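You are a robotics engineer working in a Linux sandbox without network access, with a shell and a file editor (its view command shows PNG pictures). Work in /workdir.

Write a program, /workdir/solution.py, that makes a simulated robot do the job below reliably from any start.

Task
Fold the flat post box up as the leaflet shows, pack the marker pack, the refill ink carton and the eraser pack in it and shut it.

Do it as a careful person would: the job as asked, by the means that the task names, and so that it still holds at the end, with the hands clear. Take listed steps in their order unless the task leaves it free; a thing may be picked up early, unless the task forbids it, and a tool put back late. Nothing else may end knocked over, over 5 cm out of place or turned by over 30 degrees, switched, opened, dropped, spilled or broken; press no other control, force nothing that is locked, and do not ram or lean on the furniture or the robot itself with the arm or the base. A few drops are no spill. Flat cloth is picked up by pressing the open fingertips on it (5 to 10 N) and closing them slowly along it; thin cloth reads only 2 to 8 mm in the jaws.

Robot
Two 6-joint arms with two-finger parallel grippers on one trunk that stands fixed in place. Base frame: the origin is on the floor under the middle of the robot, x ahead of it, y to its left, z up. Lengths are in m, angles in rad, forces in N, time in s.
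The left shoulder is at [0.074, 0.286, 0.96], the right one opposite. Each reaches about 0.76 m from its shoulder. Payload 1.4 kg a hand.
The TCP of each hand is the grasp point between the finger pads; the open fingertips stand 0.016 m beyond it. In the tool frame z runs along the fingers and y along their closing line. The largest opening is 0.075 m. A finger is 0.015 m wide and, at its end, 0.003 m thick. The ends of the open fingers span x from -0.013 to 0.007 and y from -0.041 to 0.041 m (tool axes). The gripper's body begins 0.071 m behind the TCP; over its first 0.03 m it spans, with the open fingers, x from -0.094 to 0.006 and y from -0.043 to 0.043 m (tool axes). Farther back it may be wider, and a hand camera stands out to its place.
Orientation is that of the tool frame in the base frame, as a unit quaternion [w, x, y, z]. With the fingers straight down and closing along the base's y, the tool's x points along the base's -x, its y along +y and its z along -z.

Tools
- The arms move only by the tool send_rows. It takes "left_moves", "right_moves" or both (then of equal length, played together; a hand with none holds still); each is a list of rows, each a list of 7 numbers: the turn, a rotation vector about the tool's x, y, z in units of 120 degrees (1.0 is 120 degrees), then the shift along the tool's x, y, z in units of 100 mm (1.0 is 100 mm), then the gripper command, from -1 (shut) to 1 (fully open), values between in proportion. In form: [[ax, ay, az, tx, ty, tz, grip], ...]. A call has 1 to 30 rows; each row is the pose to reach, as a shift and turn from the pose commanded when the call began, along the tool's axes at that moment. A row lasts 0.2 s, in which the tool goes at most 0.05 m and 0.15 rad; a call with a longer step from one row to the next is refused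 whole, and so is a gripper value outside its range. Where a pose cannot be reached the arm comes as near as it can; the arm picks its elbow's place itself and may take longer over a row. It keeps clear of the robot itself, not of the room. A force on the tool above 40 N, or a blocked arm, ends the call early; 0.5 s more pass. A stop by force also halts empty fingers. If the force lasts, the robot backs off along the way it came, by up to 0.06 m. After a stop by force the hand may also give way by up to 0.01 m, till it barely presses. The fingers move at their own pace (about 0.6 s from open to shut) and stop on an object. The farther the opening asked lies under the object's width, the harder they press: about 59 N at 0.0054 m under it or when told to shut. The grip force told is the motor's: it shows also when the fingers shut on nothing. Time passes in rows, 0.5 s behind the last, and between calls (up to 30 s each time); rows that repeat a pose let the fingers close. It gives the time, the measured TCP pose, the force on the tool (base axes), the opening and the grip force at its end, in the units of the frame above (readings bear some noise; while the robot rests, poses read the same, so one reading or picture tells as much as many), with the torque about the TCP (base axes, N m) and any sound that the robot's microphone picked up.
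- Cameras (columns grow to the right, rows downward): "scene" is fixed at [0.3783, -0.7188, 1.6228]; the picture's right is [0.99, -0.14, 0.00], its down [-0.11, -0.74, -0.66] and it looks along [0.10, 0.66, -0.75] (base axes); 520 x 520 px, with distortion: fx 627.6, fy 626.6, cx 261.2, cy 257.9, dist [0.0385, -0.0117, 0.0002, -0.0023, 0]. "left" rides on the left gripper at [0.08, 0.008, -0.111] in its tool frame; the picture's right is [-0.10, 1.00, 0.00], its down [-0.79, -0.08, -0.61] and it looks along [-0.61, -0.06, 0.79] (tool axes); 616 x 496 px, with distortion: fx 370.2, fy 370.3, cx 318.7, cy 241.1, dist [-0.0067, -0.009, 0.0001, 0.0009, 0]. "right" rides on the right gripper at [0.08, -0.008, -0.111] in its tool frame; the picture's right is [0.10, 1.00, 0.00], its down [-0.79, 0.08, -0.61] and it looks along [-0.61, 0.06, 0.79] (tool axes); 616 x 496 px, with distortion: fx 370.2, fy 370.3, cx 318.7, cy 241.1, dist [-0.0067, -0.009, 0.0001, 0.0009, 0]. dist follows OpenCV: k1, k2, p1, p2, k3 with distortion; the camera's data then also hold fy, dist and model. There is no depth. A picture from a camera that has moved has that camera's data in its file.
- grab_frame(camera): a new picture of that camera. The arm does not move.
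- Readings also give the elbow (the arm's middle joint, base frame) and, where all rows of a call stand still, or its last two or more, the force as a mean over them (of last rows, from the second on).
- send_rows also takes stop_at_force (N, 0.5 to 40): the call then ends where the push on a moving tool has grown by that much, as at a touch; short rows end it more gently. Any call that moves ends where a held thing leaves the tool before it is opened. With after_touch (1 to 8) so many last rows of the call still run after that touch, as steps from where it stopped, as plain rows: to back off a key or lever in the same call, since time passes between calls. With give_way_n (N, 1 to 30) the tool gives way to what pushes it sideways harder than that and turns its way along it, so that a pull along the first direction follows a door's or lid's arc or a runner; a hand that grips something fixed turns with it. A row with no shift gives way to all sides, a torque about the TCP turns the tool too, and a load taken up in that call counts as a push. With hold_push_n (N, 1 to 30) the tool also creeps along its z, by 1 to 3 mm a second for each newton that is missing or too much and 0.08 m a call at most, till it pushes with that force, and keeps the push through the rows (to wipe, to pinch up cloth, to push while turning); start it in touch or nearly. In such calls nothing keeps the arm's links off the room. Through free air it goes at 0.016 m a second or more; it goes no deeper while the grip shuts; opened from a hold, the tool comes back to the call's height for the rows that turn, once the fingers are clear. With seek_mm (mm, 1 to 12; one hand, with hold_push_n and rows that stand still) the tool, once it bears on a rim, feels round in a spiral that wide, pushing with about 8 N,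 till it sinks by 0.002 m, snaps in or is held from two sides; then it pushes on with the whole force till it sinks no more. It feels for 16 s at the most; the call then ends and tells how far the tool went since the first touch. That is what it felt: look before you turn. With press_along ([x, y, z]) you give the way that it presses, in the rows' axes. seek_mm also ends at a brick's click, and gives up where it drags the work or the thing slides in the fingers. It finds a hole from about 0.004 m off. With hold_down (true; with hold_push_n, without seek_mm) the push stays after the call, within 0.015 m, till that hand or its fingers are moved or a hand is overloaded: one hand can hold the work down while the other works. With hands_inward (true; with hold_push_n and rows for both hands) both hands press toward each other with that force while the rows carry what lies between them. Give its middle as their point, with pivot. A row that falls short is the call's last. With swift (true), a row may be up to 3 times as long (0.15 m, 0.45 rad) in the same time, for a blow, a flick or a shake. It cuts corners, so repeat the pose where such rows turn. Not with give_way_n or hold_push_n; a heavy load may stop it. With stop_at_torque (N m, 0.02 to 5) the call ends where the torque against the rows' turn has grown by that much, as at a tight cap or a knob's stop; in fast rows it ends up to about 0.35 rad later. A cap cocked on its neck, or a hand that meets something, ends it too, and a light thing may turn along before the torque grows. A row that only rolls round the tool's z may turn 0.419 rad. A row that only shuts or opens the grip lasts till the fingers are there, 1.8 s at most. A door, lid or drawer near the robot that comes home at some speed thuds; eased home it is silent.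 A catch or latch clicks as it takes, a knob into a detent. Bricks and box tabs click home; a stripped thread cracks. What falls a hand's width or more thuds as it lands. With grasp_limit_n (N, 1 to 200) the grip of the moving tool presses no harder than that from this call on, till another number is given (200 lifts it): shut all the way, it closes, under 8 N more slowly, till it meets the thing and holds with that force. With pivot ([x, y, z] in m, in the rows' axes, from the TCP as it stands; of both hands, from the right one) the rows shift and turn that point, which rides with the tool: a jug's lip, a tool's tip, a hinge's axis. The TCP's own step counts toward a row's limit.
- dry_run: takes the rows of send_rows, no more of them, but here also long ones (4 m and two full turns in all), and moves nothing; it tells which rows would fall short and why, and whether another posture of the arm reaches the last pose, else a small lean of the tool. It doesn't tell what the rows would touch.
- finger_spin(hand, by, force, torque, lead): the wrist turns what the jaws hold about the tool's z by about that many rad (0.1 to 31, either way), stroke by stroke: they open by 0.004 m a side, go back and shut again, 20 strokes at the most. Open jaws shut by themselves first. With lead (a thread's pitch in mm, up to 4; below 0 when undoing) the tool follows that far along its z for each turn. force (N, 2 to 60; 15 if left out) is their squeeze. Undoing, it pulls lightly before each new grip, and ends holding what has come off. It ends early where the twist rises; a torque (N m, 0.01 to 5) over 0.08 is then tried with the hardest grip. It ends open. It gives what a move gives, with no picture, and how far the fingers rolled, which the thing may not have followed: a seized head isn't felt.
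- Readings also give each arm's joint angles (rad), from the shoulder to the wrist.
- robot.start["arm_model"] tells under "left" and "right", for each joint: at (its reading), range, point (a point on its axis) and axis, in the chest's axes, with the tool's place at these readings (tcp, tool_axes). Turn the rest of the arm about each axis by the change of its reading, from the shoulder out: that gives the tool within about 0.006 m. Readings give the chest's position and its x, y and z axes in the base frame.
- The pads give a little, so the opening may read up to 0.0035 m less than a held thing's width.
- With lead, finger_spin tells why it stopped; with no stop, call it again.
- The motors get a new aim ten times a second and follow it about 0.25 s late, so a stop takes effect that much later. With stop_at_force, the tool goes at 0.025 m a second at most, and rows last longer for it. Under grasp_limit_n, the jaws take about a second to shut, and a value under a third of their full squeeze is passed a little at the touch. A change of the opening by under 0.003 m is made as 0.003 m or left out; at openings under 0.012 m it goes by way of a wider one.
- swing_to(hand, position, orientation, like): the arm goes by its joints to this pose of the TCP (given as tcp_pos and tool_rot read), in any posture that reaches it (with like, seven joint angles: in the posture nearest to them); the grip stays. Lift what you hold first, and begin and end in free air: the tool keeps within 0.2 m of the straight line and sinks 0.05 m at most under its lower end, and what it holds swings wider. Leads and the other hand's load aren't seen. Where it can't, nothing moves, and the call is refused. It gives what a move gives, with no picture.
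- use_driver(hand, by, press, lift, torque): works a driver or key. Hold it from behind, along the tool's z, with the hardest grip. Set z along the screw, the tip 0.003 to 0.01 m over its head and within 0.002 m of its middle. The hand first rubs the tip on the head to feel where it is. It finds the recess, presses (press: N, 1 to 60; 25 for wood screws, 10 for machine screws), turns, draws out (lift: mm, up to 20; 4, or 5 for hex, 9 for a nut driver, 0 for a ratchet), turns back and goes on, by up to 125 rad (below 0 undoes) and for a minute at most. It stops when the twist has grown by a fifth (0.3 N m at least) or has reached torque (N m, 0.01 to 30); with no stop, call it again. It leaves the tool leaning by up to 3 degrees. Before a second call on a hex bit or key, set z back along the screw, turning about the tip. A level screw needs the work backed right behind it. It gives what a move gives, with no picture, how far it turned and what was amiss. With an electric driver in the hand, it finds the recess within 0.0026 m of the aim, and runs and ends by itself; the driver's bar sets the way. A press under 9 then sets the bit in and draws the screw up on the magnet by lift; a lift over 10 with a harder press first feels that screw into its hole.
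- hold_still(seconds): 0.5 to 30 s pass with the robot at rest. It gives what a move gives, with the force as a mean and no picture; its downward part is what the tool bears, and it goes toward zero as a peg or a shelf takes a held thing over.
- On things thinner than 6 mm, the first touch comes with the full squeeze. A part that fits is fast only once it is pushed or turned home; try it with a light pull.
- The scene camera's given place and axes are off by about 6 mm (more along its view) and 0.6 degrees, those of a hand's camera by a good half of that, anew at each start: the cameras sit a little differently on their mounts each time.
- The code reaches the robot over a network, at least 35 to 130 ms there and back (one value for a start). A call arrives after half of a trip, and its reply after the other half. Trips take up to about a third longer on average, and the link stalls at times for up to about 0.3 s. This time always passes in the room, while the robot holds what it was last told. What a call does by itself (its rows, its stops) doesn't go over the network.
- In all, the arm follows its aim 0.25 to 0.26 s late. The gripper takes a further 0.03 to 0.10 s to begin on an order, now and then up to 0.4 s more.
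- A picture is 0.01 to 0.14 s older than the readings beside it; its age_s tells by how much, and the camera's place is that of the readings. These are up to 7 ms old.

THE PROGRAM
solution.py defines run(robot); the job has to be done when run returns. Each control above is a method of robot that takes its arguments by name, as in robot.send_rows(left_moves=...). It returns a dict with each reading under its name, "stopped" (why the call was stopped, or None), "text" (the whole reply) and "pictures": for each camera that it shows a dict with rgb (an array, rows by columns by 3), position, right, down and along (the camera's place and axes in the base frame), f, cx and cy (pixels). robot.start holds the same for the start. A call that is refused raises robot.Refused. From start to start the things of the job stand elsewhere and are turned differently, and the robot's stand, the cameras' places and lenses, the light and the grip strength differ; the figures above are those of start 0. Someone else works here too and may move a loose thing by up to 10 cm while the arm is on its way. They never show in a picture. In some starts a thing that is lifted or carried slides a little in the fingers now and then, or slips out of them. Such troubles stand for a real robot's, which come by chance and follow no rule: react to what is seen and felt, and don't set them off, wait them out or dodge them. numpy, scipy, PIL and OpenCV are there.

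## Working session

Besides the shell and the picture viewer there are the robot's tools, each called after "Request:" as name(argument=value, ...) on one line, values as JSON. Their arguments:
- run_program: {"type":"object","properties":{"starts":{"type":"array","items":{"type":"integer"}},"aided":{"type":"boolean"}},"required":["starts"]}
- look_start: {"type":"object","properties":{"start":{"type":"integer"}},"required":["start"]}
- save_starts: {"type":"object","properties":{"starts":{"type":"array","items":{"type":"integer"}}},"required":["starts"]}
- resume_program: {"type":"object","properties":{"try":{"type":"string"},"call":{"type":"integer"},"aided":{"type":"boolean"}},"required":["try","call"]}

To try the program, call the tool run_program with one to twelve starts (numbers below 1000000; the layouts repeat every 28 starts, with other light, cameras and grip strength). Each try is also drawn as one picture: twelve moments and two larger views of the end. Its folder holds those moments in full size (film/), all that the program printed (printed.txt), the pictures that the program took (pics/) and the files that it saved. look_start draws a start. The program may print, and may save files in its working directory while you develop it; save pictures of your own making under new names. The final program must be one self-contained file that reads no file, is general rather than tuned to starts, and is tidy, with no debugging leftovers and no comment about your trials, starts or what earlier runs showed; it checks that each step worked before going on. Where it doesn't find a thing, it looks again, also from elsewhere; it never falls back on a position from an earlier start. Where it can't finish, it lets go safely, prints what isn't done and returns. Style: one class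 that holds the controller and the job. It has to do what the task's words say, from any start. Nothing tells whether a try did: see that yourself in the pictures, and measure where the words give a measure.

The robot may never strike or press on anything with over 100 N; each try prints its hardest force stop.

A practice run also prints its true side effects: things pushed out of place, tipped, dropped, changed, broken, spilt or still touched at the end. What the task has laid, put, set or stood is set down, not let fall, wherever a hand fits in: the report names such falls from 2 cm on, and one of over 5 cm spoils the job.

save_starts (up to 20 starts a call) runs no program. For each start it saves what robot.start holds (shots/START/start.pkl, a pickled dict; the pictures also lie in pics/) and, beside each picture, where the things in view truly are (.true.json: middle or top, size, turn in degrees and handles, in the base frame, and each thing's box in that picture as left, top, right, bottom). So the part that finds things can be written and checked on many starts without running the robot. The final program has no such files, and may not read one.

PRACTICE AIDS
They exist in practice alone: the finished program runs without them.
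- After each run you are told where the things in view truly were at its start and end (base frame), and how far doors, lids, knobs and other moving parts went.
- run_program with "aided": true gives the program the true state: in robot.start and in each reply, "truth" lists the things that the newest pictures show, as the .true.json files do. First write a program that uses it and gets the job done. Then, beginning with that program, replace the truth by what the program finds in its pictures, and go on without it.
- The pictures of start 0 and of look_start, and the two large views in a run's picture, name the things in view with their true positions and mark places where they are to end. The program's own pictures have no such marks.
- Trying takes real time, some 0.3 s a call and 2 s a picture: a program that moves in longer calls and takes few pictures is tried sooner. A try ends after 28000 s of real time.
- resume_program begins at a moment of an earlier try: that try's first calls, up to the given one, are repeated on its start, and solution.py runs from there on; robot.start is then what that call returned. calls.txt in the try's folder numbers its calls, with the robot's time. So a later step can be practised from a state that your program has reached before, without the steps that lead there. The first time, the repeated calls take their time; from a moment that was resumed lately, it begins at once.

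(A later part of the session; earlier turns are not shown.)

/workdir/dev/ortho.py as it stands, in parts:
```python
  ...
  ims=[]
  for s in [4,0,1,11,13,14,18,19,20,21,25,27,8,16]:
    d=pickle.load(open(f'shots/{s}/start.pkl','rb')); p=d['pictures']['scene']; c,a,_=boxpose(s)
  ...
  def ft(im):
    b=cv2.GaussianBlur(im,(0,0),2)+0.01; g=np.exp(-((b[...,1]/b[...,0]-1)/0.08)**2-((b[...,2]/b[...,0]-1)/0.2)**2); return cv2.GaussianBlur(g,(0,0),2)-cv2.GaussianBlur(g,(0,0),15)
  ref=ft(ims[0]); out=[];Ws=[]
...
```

View /workdir/v/a.png

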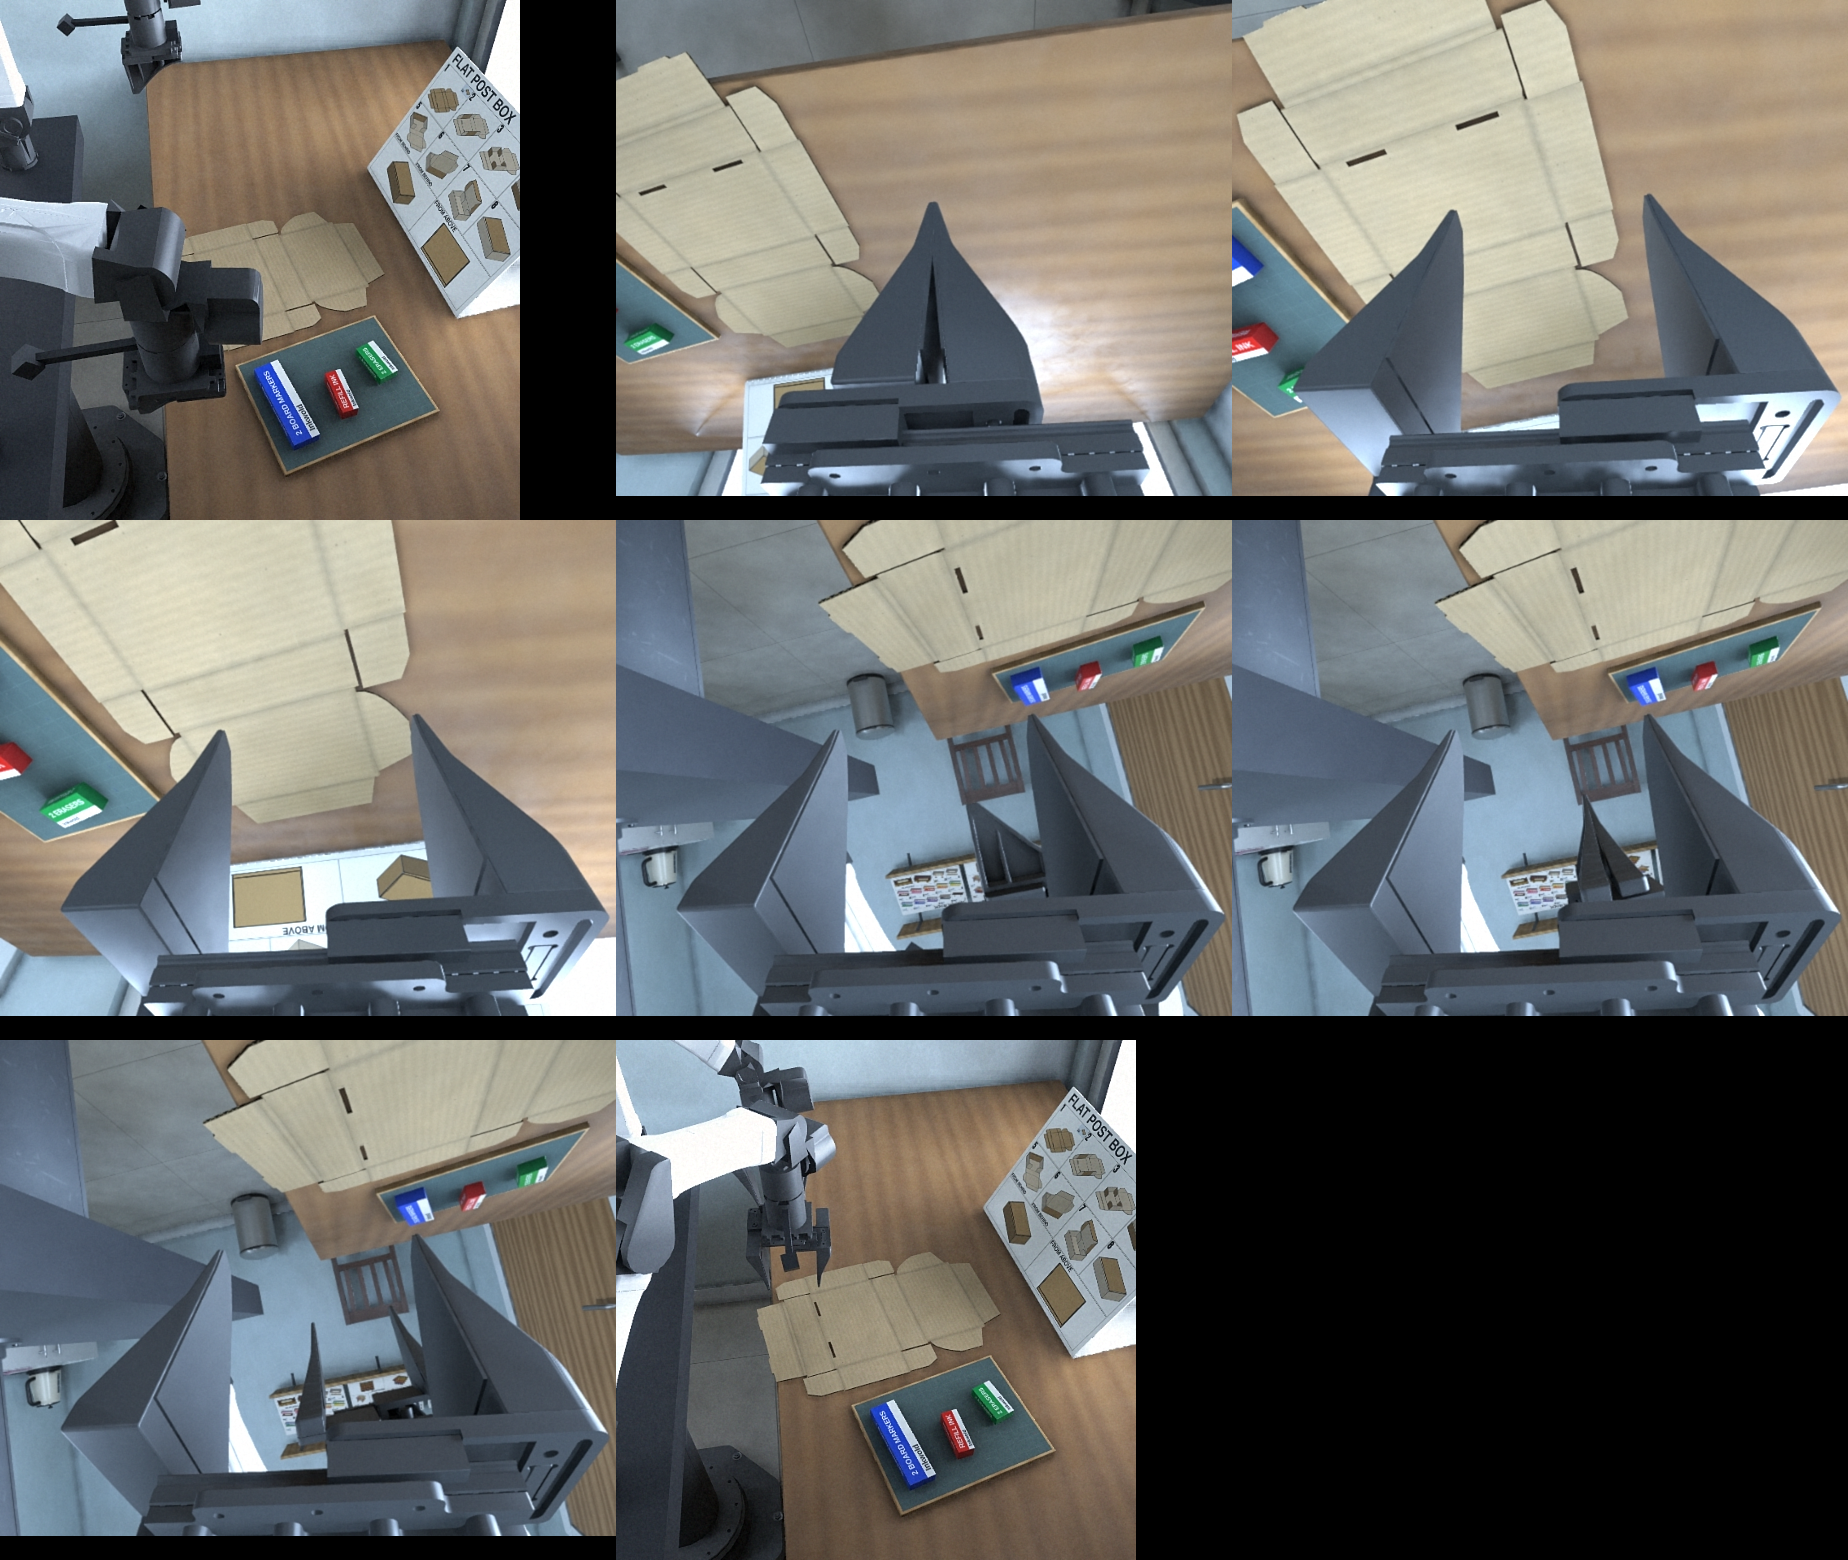

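```bash
cd /workdir; rm v/a.png; python3 - <<'EOF'
s=open('dev/ortho.py').read()
s=s.replace("g=im[...,1]; return cv2.GaussianBlur(g,(0,0),2)-cv2.GaussianBlur(g,(0,0),12)",
"b=cv2.GaussianBlur(im,(0,0),2)+0.01; g=np.exp(-((b[...,1]/b[...,0]-1)/0.08)**2-((b[...,2]/b[...,0]-1)/0.2)**2); return cv2.GaussianBlur(g,(0,0),2)-cv2.GaussianBlur(g,(0,0),15)")
s=s.replace("[0,1,4,11,13,14,18,19,20,21,25,27,8,16,22]","[4,0,1,11,13,14,18,19,20,21,25,27,8,16]")
open('dev/ortho.py','w').write(s)
EOF
python3 dev/ortho.py
```

```text
(no output)
```

View /workdir/v/a.png

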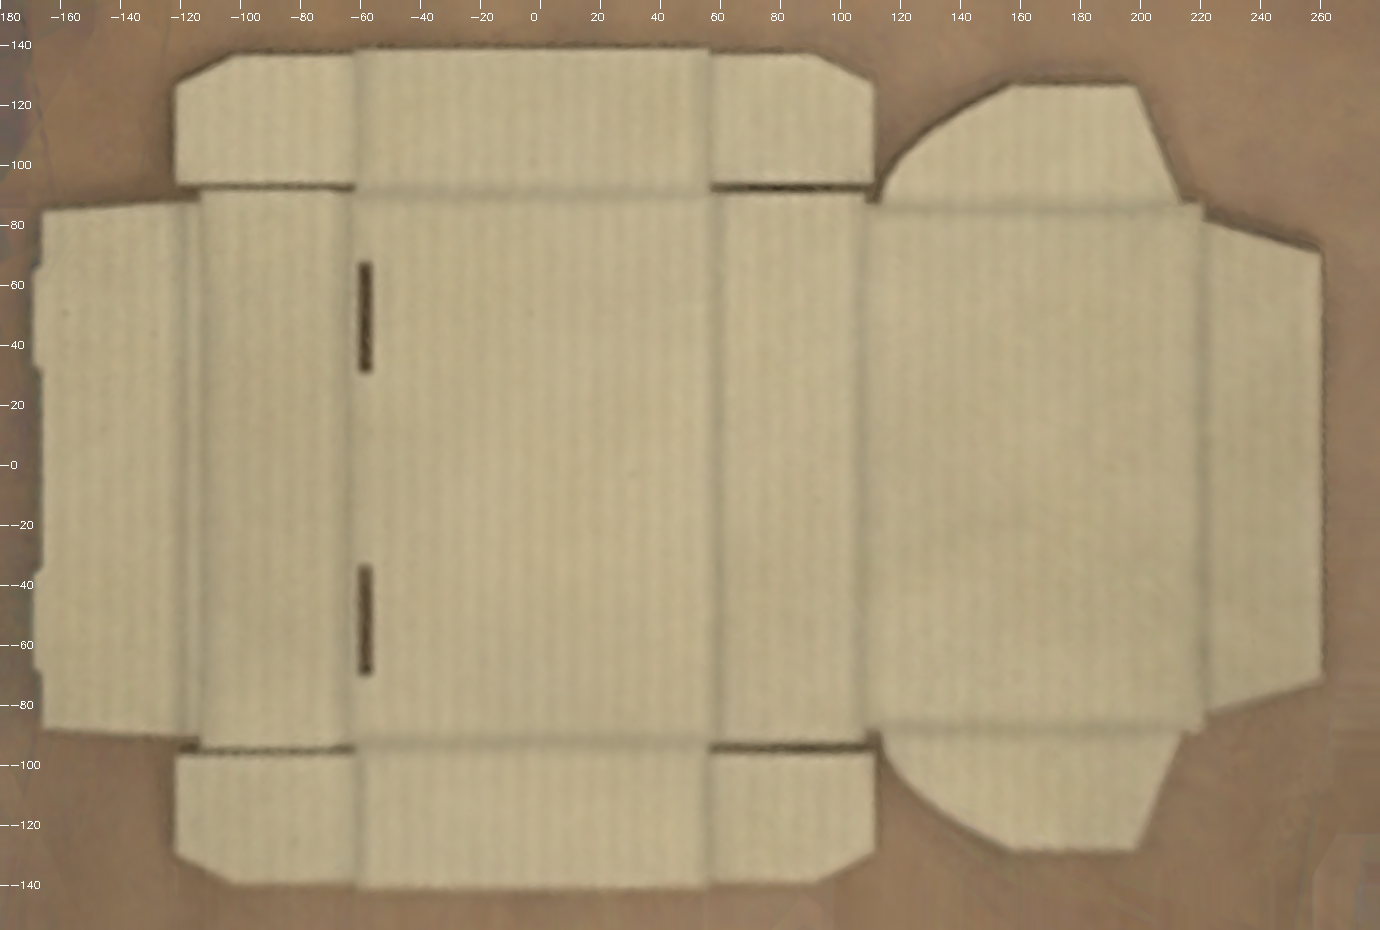

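```bash
cd /workdir; cat > dev/kin0.py <<'EOF'
import pickle,numpy as np
from scipy.spatial.transform import Rotation as Rot
np.set_printoptions(precision=4,suppress=True,linewidth=200)
for s in [0,1,7]:
  d=pickle.load(open(f'shots/{s}/start.pkl','rb'))
  for h in ['left','right']:
    m=d['arm_model'][h]; q=np.array([0,0,0,np.pi/2,0,np.pi/2,0]); P=np.array(m['point']+[m['tcp']]); A=np.array(m['axis']); T=np.array(m['tool_axes']).T
    for i in range(7):
        if i==2: continue
        R=Rot.from_rotvec(A[i]*(q[i]-m['at'][i])).as_matrix()
        P[i+1:]=(P[i+1:]-P[i])@R.T+P[i]; A[i+1:]=A[i+1:]@R.T; T=R@T
    if s==0: print(h,'\n',np.c_[P[:7],A],'\n',P[7],'\n',T)
    else: print(P[7],P[0])
EOF
python3 dev/kin0.py
```

```text
left 
 [[ 0.06    0.3    -0.0409  0.      0.     -1.    ]
 [ 0.08    0.2999  0.     -0.0001  1.      0.    ]
 [ 0.08    0.2999  0.      0.      0.      0.    ]
 [ 0.08    0.3     0.264  -0.0001  1.      0.    ]
 [ 0.325   0.3     0.324  -0.0001  1.      0.    ]
 [ 0.3989  0.3     0.3635 -0.0001 -0.      1.    ]
 [ 0.4343  0.3     0.324  -1.      0.     -0.0001]] 
 [0.5653 0.3    0.28  ] 
 [[ 0.0001  0.      1.    ]
 [ 0.      1.     -0.    ]
 [-1.      0.0001  0.0001]]
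right 
 [[ 0.06   -0.3    -0.0409  0.      0.      1.    ]
 [ 0.08   -0.3     0.     -0.0001  1.      0.    ]
 [ 0.08   -0.3     0.      0.      0.      0.    ]
 [ 0.08   -0.2999  0.264  -0.0001  1.      0.    ]
 [ 0.325  -0.3     0.324  -0.0001  1.      0.    ]
 [ 0.399  -0.3     0.3635 -0.      0.0001 -1.    ]
 [ 0.4343 -0.3     0.324   1.      0.0001  0.    ]] 
 [ 0.5653 -0.2999  0.28  ] 
 [[ 0.0001 -0.0002  1.    ]
 [-0.0001  1.      0.0001]
 [-1.      0.      0.    ]]
[0.5654 0.3    0.28  ] [ 0.06    0.3    -0.0409]
[ 0.5652 -0.3     0.28  ] [ 0.06   -0.3    -0.0409]
[0.5653 0.3001 0.28  ] [ 0.06    0.3    -0.0409]
[ 0.5654 -0.2999  0.28  ] [ 0.06   -0.3    -0.0409]
```

```bash
cd /workdir; cat > dev/core.py <<'EOF'
import numpy as np, cv2, pickle
from scipy.spatial.transform import Rotation as Rot
np.set_printoptions(precision=1, suppress=True, linewidth=200)
HANDS=('left','right')
def unit(v): v=np.asarray(v,float); return v/np.linalg.norm(v)
def rot(v): return cv2.Rodrigues(np.asarray(v,float))[0]
def rotvec(R): return Rot.from_matrix(R).as_rotvec()
def pose(R=np.eye(3),p=(0,0,0)):
    T=np.eye(4); T[:3,:3]=R; T[:3,3]=p; return T
def inv(T): return pose(T[:3,:3].T,-T[:3,:3].T@T[:3,3])
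def apply(T,P): return np.asarray(P,float)@T[:3,:3].T+T[:3,3]
def Rx(a): return rot([np.radians(a),0,0])
def Ry(a): return rot([0,np.radians(a),0])
def Rz(a): return rot([0,0,np.radians(a)])
def frame(z,x):
    z=unit(z); x=unit(np.asarray(x,float)-z*(np.asarray(x,float)@z)); return np.column_stack([x,np.cross(z,x),z])
DOWN=frame([0,0,-1],[-1,0,0])
def blend(A,B,f): return pose(A[:3,:3]@rot(rotvec(A[:3,:3].T@B[:3,:3])*f),A[:3,3]+(B[:3,3]-A[:3,3])*f)
LO=np.array([-2.58,-1.536,0.035,-1.536,0.035,-2.059]); HI=np.array([3.02,2.059,3.054,1.536,3.107,2.059])
SIDE={'left':1,'right':-1}
def ik(h,T):
    """mm units. returns q, margin (rad)"""
    s=SIDE[h]; x,z=T[:3,0],T[:3,2]
    W=T[:3,3]-166.3*z-44*x-[60,300*s,960]
    a=np.arctan2(W[1],W[0]); e=np.array([np.cos(a),np.sin(a),0]); n=np.array([-e[1],e[0],0])
    yaw=np.arcsin(np.clip(z@n,-1,1)); pitch=np.arctan2(-z[2],z@e)
    r=W@e-20-74*np.cos(pitch); up=W[2]+74*np.sin(pitch); d=np.hypot(r,up); L1,L2=264,252.24
    if d>L1+L2-0.01: return np.zeros(6),-(d-L1-L2)/100-0.35
    q2=np.arctan2(r,up)-np.arccos((L1*L1+d*d-L2*L2)/(2*L1*d))
    bend=np.pi-np.arccos((L1*L1+L2*L2-d*d)/(2*L1*L2)); q3=bend+0.24017
    q4=pitch-q2-(q3-np.pi/2)
    x0=-(e*np.sin(pitch)+np.array([0,0,np.cos(pitch)]))
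    roll=np.arctan2(np.cross(x0,x)@z,x0@x)
    q=np.array([-s*a,q2,q3,q4,np.pi/2+s*yaw,-s*roll])
    return q,min((q-LO).min(),(HI-q).min(),bend-0.35)
def fk(h,q,allp=False):
    s=SIDE[h]
    P=np.array([[60,300*s,960],[80,300*s,960],[80,300*s,1224],[325,300*s,1284],[399,300*s,1284],[434.3,300*s,1284]],float)
    A=np.array([[0,0,-s],[0,1,0],[0,1,0],[0,1,0],[0,0,s],[-s,0,0]],float)
    T=np.eye(4); pts=[];ax=[]
    for p,a,v in zip(P,A,np.asarray(q)-[0,0,np.pi/2,0,np.pi/2,0]):
        pts.append(apply(T,p)); ax.append(T[:3,:3]@a); R=rot(a*v); T=T@pose(R,p-R@p)
    T=T@pose(frame([1,0,0],[0,0,-1]),[565.3,300*s,1240])
    return (T,np.array(pts),np.array(ax)) if allp else T
def jac(h,q):
    T,P,A=fk(h,q,True); return np.vstack([np.cross(A,T[:3,3]-P).T,A.T])
def read(r,h):
    q=r[h+'_tool_rot']; return pose(Rot.from_quat([q[1],q[2],q[3],q[0]]).as_matrix(),np.array(r[h+'_tcp_pos'])*1000)
def joints(r,h): return np.delete(r[h+'_joint angles'],2)
EOF
cat > dev/mot.py <<'EOF'
class B:
    def __init__(s, robot):
        s.r=robot; s.last=robot.start; s.rec=[]; s.f=open('log.txt','w'); s.n=0
        s.cmd={h:read(s.last,h) for h in HANDS}
        s.grip={h:s.last[h+'_gripper_width']*1000 for h in HANDS}
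    def log(s,*a): print(*a,file=s.f,flush=True)
    def save(s): pickle.dump(s.rec,open('rec.pkl','wb'))
    def at(s,h): return read(s.last,h)
    def pic(s,c):
        g=s.r.grab_frame(camera=c); s.n+=1; p=g['pictures'][c]
        s.rec.append(dict(n=s.n,cam=c,pic=p,truth=g.get('truth'),last={k:v for k,v in s.last.items() if k!='pictures'},cmd=dict(s.cmd))); s.truth=g.get('truth'); return p
    def go(s, left=None,right=None, step=30, show=True, **kw):
        """left/right: list of (T,grip mm)"""
        t={h:(w if isinstance(w,list) else [w]) for h,w in zip(HANDS,(left,right)) if w is not None}
        tr={h:[] for h in t}; cur={h:(s.cmd[h],s.grip[h]) for h in t}
        for i in range(max(map(len,t.values()))):
            N=1; nx={h:w[min(i,len(w)-1)] for h,w in t.items()}
            for h in t:
                D=inv(cur[h][0])@nx[h][0]
                N=max(N,int(np.ceil(np.linalg.norm(D[:3,3])/step)),int(np.ceil(np.linalg.norm(rotvec(D[:3,:3]))/min(0.13,step*0.012))))
            for h in t:
                tr[h]+=[(blend(cur[h][0],nx[h][0],k/N),cur[h][1]+(nx[h][1]-cur[h][1])*k/N) for k in range(1,N+1)]
            cur=nx
        for h in t:
            m=min(ik(h,T)[1] for T,g in tr[h])
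            if m<0.03: s.log('  !! margin',h,round(m,3))
        N=len(tr[h])
        for i in range(0,N,30):
            a={}
            for h in tr:
                a[h+'_moves']=[]
                for T,g in tr[h][i:i+30]:
                    D=inv(s.cmd[h])@T; a[h+'_moves'].append(list(map(float,np.r_[rotvec(D[:3,:3])/np.radians(120),D[:3,3]/100,np.clip(g/37.5-1,-1,1)])))
                s.cmd[h],s.grip[h]=T,g
            s.last=s.r.send_rows(**a,**kw); s.n+=1
            s.rec.append(dict(n=s.n,last={k:v for k,v in s.last.items() if k!='pictures'},cmd=dict(s.cmd)))
            ex={k:v for k,v in s.last.items() if not k.startswith(('left_','right_','chest','left joints allow','right joints allow')) and k not in('pictures','text','truth','time') and v}
            if ex: s.log('  ##',ex)
        if show:
            for h in t:
                T=s.at(h)
                s.log(s.n,h[0],'at',T[:3,3],'err',T[:3,3]-s.cmd[h][:3,3],np.degrees(rotvec(T[:3,:3]@s.cmd[h][:3,:3].T)),'F',s.last[h+'_force'],'w',round(s.last[h+'_gripper_width']*1000,1),s.last[h+'_grip_force'])
        return s.last
EOF
cat > dev/e1.py <<'EOF'
def run(robot):
    b=B(robot)
    b.go(left=(pose(DOWN,[330,250,900]),0),right=(pose(DOWN,[330,-420,900]),0))
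    b.go(left=(pose(DOWN,[400,250,780]),0))
    for z in [770,765,760,755,750,745,740,735,740,745,750,755,760,765,770]:
        b.go(left=(pose(DOWN,[400,250,z]),0))
    for y in [249,248,247,246,244,242,240,242,244,246,248,250]:
        b.go(left=(pose(DOWN,[400,y,770]),0))
    for x in [402,404,406,408,410,408,406,404,402,400]:
        b.go(left=(pose(DOWN,[x,250,770]),0))
    for p,R in [([450,100,880],DOWN),([450,100,800],DOWN),([450,30,800],Rz(-60)@DOWN),([450,30,800],Rz(-90)@Ry(-30)@DOWN),([450,30,800],Rz(40)@DOWN),([520,30,800],Ry(-20)@DOWN),([370,30,800],DOWN),([450,130,790],Rx(-35)@DOWN)]:
        b.go(left=(pose(R,p),75)); b.pic('left')
    b.go(left=(pose(DOWN,[330,300,900]),0))
    for p,R in [([450,-50,880],DOWN),([450,-50,800],DOWN),([450,0,800],Rz(60)@DOWN),([450,0,800],Rz(90)@Ry(-30)@DOWN),([430,0,800],Rz(-40)@DOWN),([520,30,800],Ry(-20)@DOWN),([370,30,800],DOWN),([450,-70,790],Rx(35)@DOWN)]:
        b.go(right=(pose(R,p),0)); b.pic('right')
    b.save()
EOF
cat dev/core.py dev/mot.py dev/e1.py > solution.py; cd dev; python3 -c "
from core import *
np.set_printoptions(precision=3)
for s in range(3):
  d=pickle.load(open(f'../shots/{s}/start.pkl','rb'))
  for h in HANDS: print(ik(h,read(d,h))[0]-joints(d,h),fk(h,joints(d,h))[:3,3]-read(d,h)[:3,3])
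print(ik('left',pose(frame([-0.2,0.1,-1],[-1,0,0]),[400,80,920])))
"
```

```text
[ 0.001 -0.     0.     0.     0.001  0.001] [ 0.33   0.164 -0.101]
[ 0.    -0.001  0.    -0.001 -0.001 -0.001] [-0.296 -0.182 -0.178]
[ 0.001 -0.001  0.001 -0.001  0.    -0.   ] [ 0.151  0.23  -0.028]
[-0.    -0.001 -0.     0.001  0.    -0.002] [ 0.382  0.04  -0.271]
[ 0.     0.002 -0.001  0.001 -0.     0.   ] [-0.002  0.087  0.333]
[-0.001 -0.001  0.001 -0.001 -0.001  0.001] [0.046 0.228 0.092]
(array([0.515, 1.032, 0.577, 1.752, 1.56 , 0.524]), np.float64(-0.21626947722477174))
```

Request:
run_program(starts=[0], aided=true)

```text
start 0: the program ran to its end; ended at 71 s after 72 calls; force stops 0; side effects: none; picture: runs/004_start0/film.png
truly, at the start (base frame, m): flat post box middle [0.441, 0.028, 0.741], turned -80.0 degrees; marker pack middle [0.481, -0.239, 0.758], turned 106.0 degrees; flat post box inside top [0.442, 0.029, 0.743], turned -80.0 degrees; refill ink carton middle [0.568, -0.238, 0.76], turned 99.0 degrees; eraser pack middle [0.639, -0.19, 0.757], turned 111.0 degrees; flat post box inner wall middle [0.303, 0.005, 0.741], turned to -0.0 degrees (shut 90.0, open 0.0); flat post box wall top middle [0.329, 0.009, 0.741], turned to -0.0 degrees (shut 90.0, open 0.0); flat post box front wall middle [0.356, 0.014, 0.741], turned to -0.0 degrees (shut 90.0, open 0.0); flat post box left front ear middle [0.335, 0.128, 0.741], turned to -0.0 degrees (shut 90.0, open 0.0); flat post box right front ear middle [0.374, -0.1, 0.741], turned to -0.0 degrees (shut 90.0, open 0.0); flat post box left side middle [0.421, 0.142, 0.741], turned to 0.0 degrees (shut 90.0, open 0.0); flat post box right side middle [0.46, -0.086, 0.741], turned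 to 0.0 degrees (shut 90.0, open 0.0); flat post box back wall middle [0.525, 0.043, 0.741], turned to -0.0 degrees (shut 90.0, open 0.0); flat post box left back ear middle [0.505, 0.156, 0.741], turned to 0.0 degrees (shut 90.0, open 0.0); flat post box right back ear middle [0.544, -0.071, 0.741], turned to 0.0 degrees (shut 90.0, open 0.0); flat post box lid middle [0.605, 0.056, 0.741], turned to -0.0 degrees (shut 90.0, open 0.0)
truly, at the end (base frame, m): flat post box middle [0.441, 0.028, 0.741], turned -80.0 degrees; marker pack middle [0.481, -0.239, 0.758], turned 106.0 degrees; flat post box inside top [0.442, 0.029, 0.743], turned -80.0 degrees; refill ink carton middle [0.568, -0.238, 0.76], turned 99.0 degrees; eraser pack middle [0.639, -0.19, 0.757], turned 111.0 degrees; flat post box right side middle [0.46, -0.086, 0.741], turned to 0.0 degrees (shut 90.0, open 0.0); flat post box right front ear middle [0.374, -0.1, 0.741], turned to -0.0 degrees (shut 90.0, open 0.0); flat post box right back ear middle [0.544, -0.071, 0.741], turned to 0.0 degrees (shut 90.0, open 0.0); flat post box front wall middle [0.356, 0.014, 0.741], turned to -0.0 degrees (shut 90.0, open 0.0); flat post box wall top middle [0.329, 0.009, 0.741], turned to -0.0 degrees (shut 90.0, open 0.0); flat post box back wall middle [0.525, 0.043, 0.741], turned to -0.0 degrees (shut 90.0, open 0.0); flat post box inner wall middle [0.303, 0.005, 0.741], turned to -0.0 degrees (shut 90.0, open 0.0); flat post box right lid wing middle [0.625, -0.046, 0.741], turned to 0.0 degrees (shut 90.0, open 0.0); goods work board middle [0.564, -0.219, 0.744], turned 104.0 degrees; flat post box lid middle [0.605, 0.056, 0.741], turned to -0.0 degrees (shut 90.0, open 0.0); flat post box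 left side middle [0.421, 0.142, 0.741], turned to 0.0 degrees (shut 90.0, open 0.0)
truly, parts that move: flat post box inner wall turns from 90 (shut) to 0 (open) degrees: -0 at the start, -0 to -0 on the way, -0 at the end; flat post box wall top turns from 90 (shut) to 0 (open) degrees: -0 at the start, -0 to -0 on the way, -0 at the end; flat post box front wall turns from 90 (shut) to 0 (open) degrees: -0 at the start, -0 to -0 on the way, -0 at the end; flat post box left front ear turns from 90 (shut) to 0 (open) degrees: -0 at the start, -0 to -0 on the way, -0 at the end; flat post box right front ear turns from 90 (shut) to 0 (open) degrees: -0 at the start, -0 to -0 on the way, -0 at the end; flat post box left side turns from 90 (shut) to 0 (open) degrees: 0 at the start, 0 to 0 on the way, 0 at the end; flat post box right side turns from 90 (shut) to 0 (open) degrees: 0 at the start, 0 to 0 on the way, 0 at the end; flat post box back wall turns from 90 (shut) to 0 (open) degrees: -0 at the start, -0 to -0 on the way, -0 at the end
```

```bash
cd /workdir; cat $(ls -d runs/* | tail -1)/log.txt
```

```text
1 l at [331.3 250.1 904.4] err [1.3 0.1 4.4] [ 0.6 -0.7  0.2] F [0.1, -1.7, 2.3] w 0.0 44.9
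1 r at [ 330.2 -421.5  905.6] err [ 0.2 -1.5  5.6] [-0.3 -0.6  0.2] F [-2.4, 0.2, 2.0] w 0.0 45.3
2 l at [396.6 249.9 782.6] err [-3.4 -0.1  2.6] [0.8 0.3 0.2] F [-7.0, -0.2, 1.8] w 0.0 45.1
3 l at [399.6 249.1 773.6] err [-0.4 -0.9  3.6] [ 0.7 -0.1  0.2] F [-1.6, -0.6, 1.4] w 0.0 44.8
4 l at [401.4 249.  770. ] err [ 1.4 -1.   5. ] [ 0.7 -0.3  0.2] F [-1.7, -0.5, 2.4] w 0.0 44.8
5 l at [402.3 248.8 765.1] err [ 2.3 -1.2  5.1] [ 0.6 -0.5  0.2] F [-1.5, -0.2, 3.4] w 0.0 45.1
6 l at [402.3 248.8 759.7] err [ 2.3 -1.2  4.7] [ 0.7 -0.3  0.2] F [0.9, -0.8, 2.0] w 0.0 44.7
7 l at [402.7 249.  755.8] err [ 2.7 -1.   5.8] [ 0.6 -0.5  0.2] F [-0.8, -0.7, 3.0] w 0.0 45.5
8 l at [402.7 249.  755.7] err [ 2.7 -1.  10.7] [ 0.6 -0.5  0.2] F [-2.0, -0.7, 6.2] w 0.0 44.5
9 l at [402.7 249.  755.6] err [ 2.7 -1.  15.6] [ 0.6 -0.5  0.2] F [-3.4, -0.5, 8.9] w 0.0 44.5
10 l at [402.7 249.  755.5] err [ 2.7 -1.  20.5] [ 0.6 -0.5  0.2] F [-4.8, 0.2, 11.6] w 0.0 44.4
11 l at [402.7 248.8 755.8] err [ 2.7 -1.2 15.8] [ 0.6 -0.5  0.2] F [-2.9, 0.1, 8.6] w 0.0 44.6
12 l at [402.8 249.2 755.9] err [ 2.8 -0.8 10.9] [ 0.6 -0.5  0.2] F [-1.6, -1.4, 6.5] w 0.0 44.8
13 l at [402.8 249.  755.9] err [ 2.8 -1.   5.9] [ 0.6 -0.5  0.2] F [1.0, -0.1, 2.1] w 0.0 45.4
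14 l at [402.7 249.2 756.1] err [ 2.7 -0.8  1.1] [ 0.6 -0.5  0.2] F [0.2, -1.6, 0.8] w 0.0 45.1
15 l at [400.4 249.5 756.4] err [ 0.4 -0.5 -3.6] [0.6 0.1 0.2] F [-1.2, -1.2, -1.0] w 0.0 44.9
16 l at [397.2 249.6 757.8] err [-2.8 -0.4 -7.2] [0.7 0.8 0.1] F [2.3, -0.4, -5.0] w 0.0 45.0
17 l at [396.6 250.1 762.2] err [-3.4  0.1 -7.8] [0.7 0.9 0.2] F [2.6, -0.8, -2.7] w 0.0 44.8
18 l at [396.7 249.7 762. ] err [-3.3  0.7 -8. ] [0.7 0.9 0.1] F [0.7, -0.7, -3.2] w 0.0 45.0
19 l at [395.9 248.8 762.5] err [-4.1  0.8 -7.5] [0.7 1.  0. ] F [-2.3, -0.3, -1.0] w 0.0 44.9
20 l at [396.3 249.3 762.6] err [-3.7  2.3 -7.4] [0.7 0.9 0.1] F [1.0, 0.1, -3.5] w 0.0 44.9
21 l at [396.1 248.5 762.7] err [-3.9  2.5 -7.3] [0.7 0.9 0. ] F [0.6, 1.0, -2.5] w 0.0 44.8
22 l at [395.9 248.2 762.8] err [-4.1  4.2 -7.2] [ 0.7  0.9 -0.1] F [0.4, 0.6, -2.1] w 0.0 44.6
23 l at [395.8 246.3 762.9] err [-4.2  4.3 -7.1] [ 0.7  0.9 -0.2] F [0.3, 0.9, -2.1] w 0.0 44.8
24 l at [395.4 243.9 762.9] err [-4.6  3.9 -7.1] [ 0.7  0.9 -0.2] F [-0.5, 1.6, -3.2] w 0.0 44.6
25 l at [395.6 244.4 763. ] err [-4.4  2.4 -7. ] [ 0.7  0.9 -0.2] F [-0.5, -0.1, -2.4] w 0.0 44.8
26 l at [395.9 245.5 763.1] err [-4.1  1.5 -6.9] [ 0.7  0.9 -0.1] F [-0.7, 0.3, -2.7] w 0.0 44.5
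27 l at [396.1 246.  763.1] err [-3.9  0.  -6.9] [0.7 0.9 0. ] F [1.1, -1.7, -3.5] w 0.0 45.0
28 l at [396.6 248.1 763.2] err [-3.4  0.1 -6.8] [0.7 0.8 0.2] F [0.2, -0.6, -3.1] w 0.0 44.5
29 l at [396.7 249.8 763.1] err [-3.3 -0.2 -6.9] [0.7 0.8 0.2] F [0.8, -1.0, -2.8] w 0.0 45.1
30 l at [397.1 250.2 763.5] err [-4.9  0.2 -6.5] [0.7 0.9 0.2] F [-0.2, -0.7, -2.8] w 0.0 44.8
31 l at [401.6 249.9 765.7] err [-2.4 -0.1 -4.3] [0.6 0.3 0.2] F [-1.3, -1.8, -1.8] w 0.0 44.9
32 l at [403.7 249.9 767.2] err [-2.3 -0.1 -2.8] [0.6 0.1 0.2] F [-1.9, -1.2, -0.5] w 0.0 44.6
33 l at [407.  249.7 769.1] err [-1.  -0.3 -0.9] [ 0.5 -0.2  0.2] F [-3.3, -0.8, 0.0] w 0.0 44.8
34 l at [411.2 249.3 771.4] err [ 1.2 -0.7  1.4] [ 0.5 -0.6  0.2] F [-5.3, 0.5, 1.8] w 0.0 44.9
35 l at [411.3 249.2 771.5] err [ 3.3 -0.8  1.5] [ 0.5 -0.7  0.2] F [-0.3, -1.0, 0.2] w 0.0 45.3
36 l at [408.9 249.5 770.7] err [ 2.9 -0.5  0.7] [ 0.5 -0.3  0.2] F [1.1, -0.5, 0.2] w 0.0 44.7
37 l at [405.  250.  769.3] err [ 1.   0.  -0.7] [0.6 0.2 0.2] F [6.4, -1.5, -2.1] w 0.0 44.9
38 l at [401.3 250.4 767.8] err [-0.7  0.4 -2.2] [0.7 0.7 0.2] F [4.1, -0.4, -1.6] w 0.0 44.4
39 l at [398.2 250.8 766. ] err [-1.8  0.8 -4. ] [0.7 1.  0.2] F [6.3, -0.3, -3.1] w 0.0 44.7
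40 l at [452.  101.9 883.6] err [2.  1.9 3.6] [ 0.1 -0.7 -0.3] F [3.7, -2.0, 1.0] w 75.0 0.0
42 l at [453.3  99.9 806.7] err [ 3.3 -0.1  6.7] [ 0.  -0.8 -0.3] F [-1.4, 1.1, 1.9] w 75.0 0.1
44 l at [451.6  30.1 804.6] err [1.6 0.1 4.6] [-0.1 -0.5  0.7] F [-12.2, 10.0, 0.1] w 75.0 0.1
46 l at [446.4  31.2 791.8] err [-3.6  1.2 -8.2] [1.  1.4 0.1] F [2.0, -3.0, -1.7] w 75.0 0.0
48 l at [449.6  26.9 804.7] err [-0.4 -3.1  4.7] [-0.8 -0.8 -0.7] F [-5.4, 2.1, 0.6] w 75.0 0.1
50 l at [521.4  31.2 805. ] err [1.4 1.2 5. ] [-0.5 -0.   0.6] F [-2.2, 1.4, 1.3] w 75.0 0.1
52 l at [372.   30.8 792.5] err [ 2.   0.8 -7.5] [ 0.5 -0.2 -0.5] F [8.4, -5.3, -2.9] w 75.0 0.0
54 l at [449.9 129.2 793.3] err [-0.1 -0.8  3.3] [ 0.4 -0.3  0.1] F [1.6, 0.2, 0.0] w 75.0 0.0
56 l at [335.4 297.4 897.4] err [ 5.4 -2.6 -2.6] [-0.6 -0.3  0.1] F [0.1, 0.6, -0.1] w 0.0 45.8
57 r at [452.2 -49.4 886.3] err [2.2 0.6 6.3] [ 1.  -0.7  0.3] F [-8.0, -5.2, -0.9] w 0.0 44.7
59 r at [452.4 -48.7 809.1] err [2.4 1.3 9.1] [ 0.9 -0.5  0.3] F [2.5, 0.7, 2.1] w 0.0 45.5
  !! margin right -0.38
  ## {'right hand out of reach, approached as far as the arm can': 'row 9 (row 9: joint 4 at its end (1 is at the shoulder); short by 0.005 m and 0.052 rad)'}
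61 r at [452.4  -3.  805.8] err [ 2.4 -3.   5.8] [ 1.1 -0.8 -4.1] F [-2.7, -2.7, 1.7] w 0.0 45.0
63 r at [441.3  -7.8 787.8] err [ -8.7  -7.8 -12.2] [-1.3  1.5 -3.6] F [1.5, 1.2, -1.2] w 0.0 45.7
65 r at [427.7  -0.7 803.2] err [-2.3 -0.7  3.2] [ 0.4 -0.4 -2.5] F [-9.7, -5.4, -0.7] w 0.0 45.6
  !! margin right -0.382
67 r at [517.9  19.4 801.4] err [ -2.1 -10.6   1.4] [ 0.1  0.8 -3.7] F [-1.8, -0.6, 0.7] w 0.0 45.5
  !! margin right -0.035
69 r at [369.2  25.3 789.9] err [ -0.8  -4.7 -10.1] [-1.1  0.3 -3.2] F [6.6, 6.2, -2.2] w 0.0 45.0
71 r at [445.8 -75.1 790.6] err [-4.2 -5.1  0.6] [-0.4 -0.3 -3.9] F [-6.2, -0.8, 1.0] w 0.0 44.6
```

```bash
cd /workdir/dev; python3 -c "
from core import *
rec=pickle.load(open('../runs/004_start0/rec.pkl','rb'))
E=[];TA=[];q0=None
for r in rec:
  if 'cam' in r or r['n']>56: continue
  h='left'; q=joints(r['last'],h); qc=ik(h,r['cmd'][h])[0]; J=jac(h,q); J[:3]/=1000
  tau=J.T@np.r_[r['last'][h+'_force'],r['last'][h+'_ft_torque']]; E.append(q-qc);TA.append(tau)
  if q0 is not None and (r['n']<8 or r['n']>13) and r['n'] not in (19,20,21,25,26,27): print(r['n'],((q-qc)*1000).round().astype(int),((q-q0)*1000).round().astype(int))
  q0=q
E=np.array(E);TA=np.array(TA)
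np.set_printoptions(precision=2)
for j in range(6): print(np.polyfit(E[:,j],TA[:,j],1),np.std(TA[:,j]-np.polyval(np.polyfit(E[:,j],TA[:,j],1),E[:,j])))
"
```

```text
2 [  7 -10   6  11  12  11] [ -26  443 -116 -311    0  -28]
3 [  7 -10  -2   9  12  11] [  0  23   0 -33   0   0]
4 [  7 -10  -6  11  12  11] [  0  11   0 -14   0   0]
5 [  7 -12  -7  10  12  11] [  0  10   2 -16   0   0]
6 [ 7 -8 -8 13 12 11] [  0  16   2 -12   0   0]
7 [  7 -12  -8  13  12  11] [  0   9   2 -15   0   0]
14 [ 7 -1 -6 -1 10 11] [ 0 -2  0  0  0  0]
15 [ 5 11 -3 -5 10  9] [-2  0  0 11  0 -2]
16 [ 7 21  0 -6 10  9] [ 2 -2  0 14  0  0]
17 [ 5 22  4 -8 10  9] [ -2 -10   0  14   0   0]
18 [ 4 22  4 -8 10  6] [2 0 0 0 0 0]
22 [-4 18  8 -7 10 -5] [1 0 0 0 0 2]
23 [-5 17  8 -7 10 -9] [ 4  0 -2  0  0  1]
24 [-3 16  9 -8 10 -8] [7 0 0 0 0 6]
28 [ 5 20  3 -5 10  8] [-5  0  0  0  0 -2]
29 [ 5 20  2 -5 10 11] [-6  0  0  0  0 -3]
30 [ 5 14 11 -8 10  9] [ 0  0 -2  2  0 -2]
31 [  5   8   8 -10  10   8] [ -1   0 -14   3   0  -2]
32 [ 5  2 11 -9 10  8] [ 0  0 -8  6  0  0]
33 [ 6 -2  8 -7 10  7] [  0   2 -14   7   0  -2]
34 [ 5 -8  5 -5 10  8] [ -2   0 -14   7   0   0]
35 [ 6 -2 -6 -2 10  7] [ 2  0  0 -2  0  0]
36 [  5   4 -10   3  10   6] [0 0 7 0 0 0]
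37 [  3   8 -11   8  10   6] [-2 -2 10  0  0  0]
38 [  2  14 -11  11  10   5] [ 0  0 11 -2  0  0]
39 [  4  18 -10  11  10   5] [ 2 -2 12 -5  0  0]
40 [-3 -8 -1 -1  5 -8] [ 296  180 -833  623   -5  290]
42 [ -1 -10 -13   9   5  -4] [   2   63  190 -257    0    4]
44 [-1 -5 -9  8  3  7] [ 210  218 -408  198   -2 -826]
46 [ 4 22 -8 14  4  4] [-114 -374  775 -648 -447 -581]
48 [  6 -18  16 -17  -5  -9] [  -3  196 -429  468  439 2187]
50 [-5 -9 -2  7 -4  8] [  17   63 -128 -222  179 -681]
52 [ -1  21  -6 -11   9 -10] [ 110 -208  451   67 -165  115]
54 [  5 -12   5  -1   9   6] [-476   -5  141 -266 -601 -429]
56 [  3  16 -10 -12  -9   5] [-172 -615  380  355  583 -208]
[54.14 -0.09] 0.23445568708997785
[41.36 -0.08] 0.6562561027061306
[53.17  0.14] 0.9896544070507869
[22.5  0. ] 0.9094908927100898
[-1.19 -0.  ] 0.13634358641739372
[9.33 0.  ] 0.07847896124175571
```

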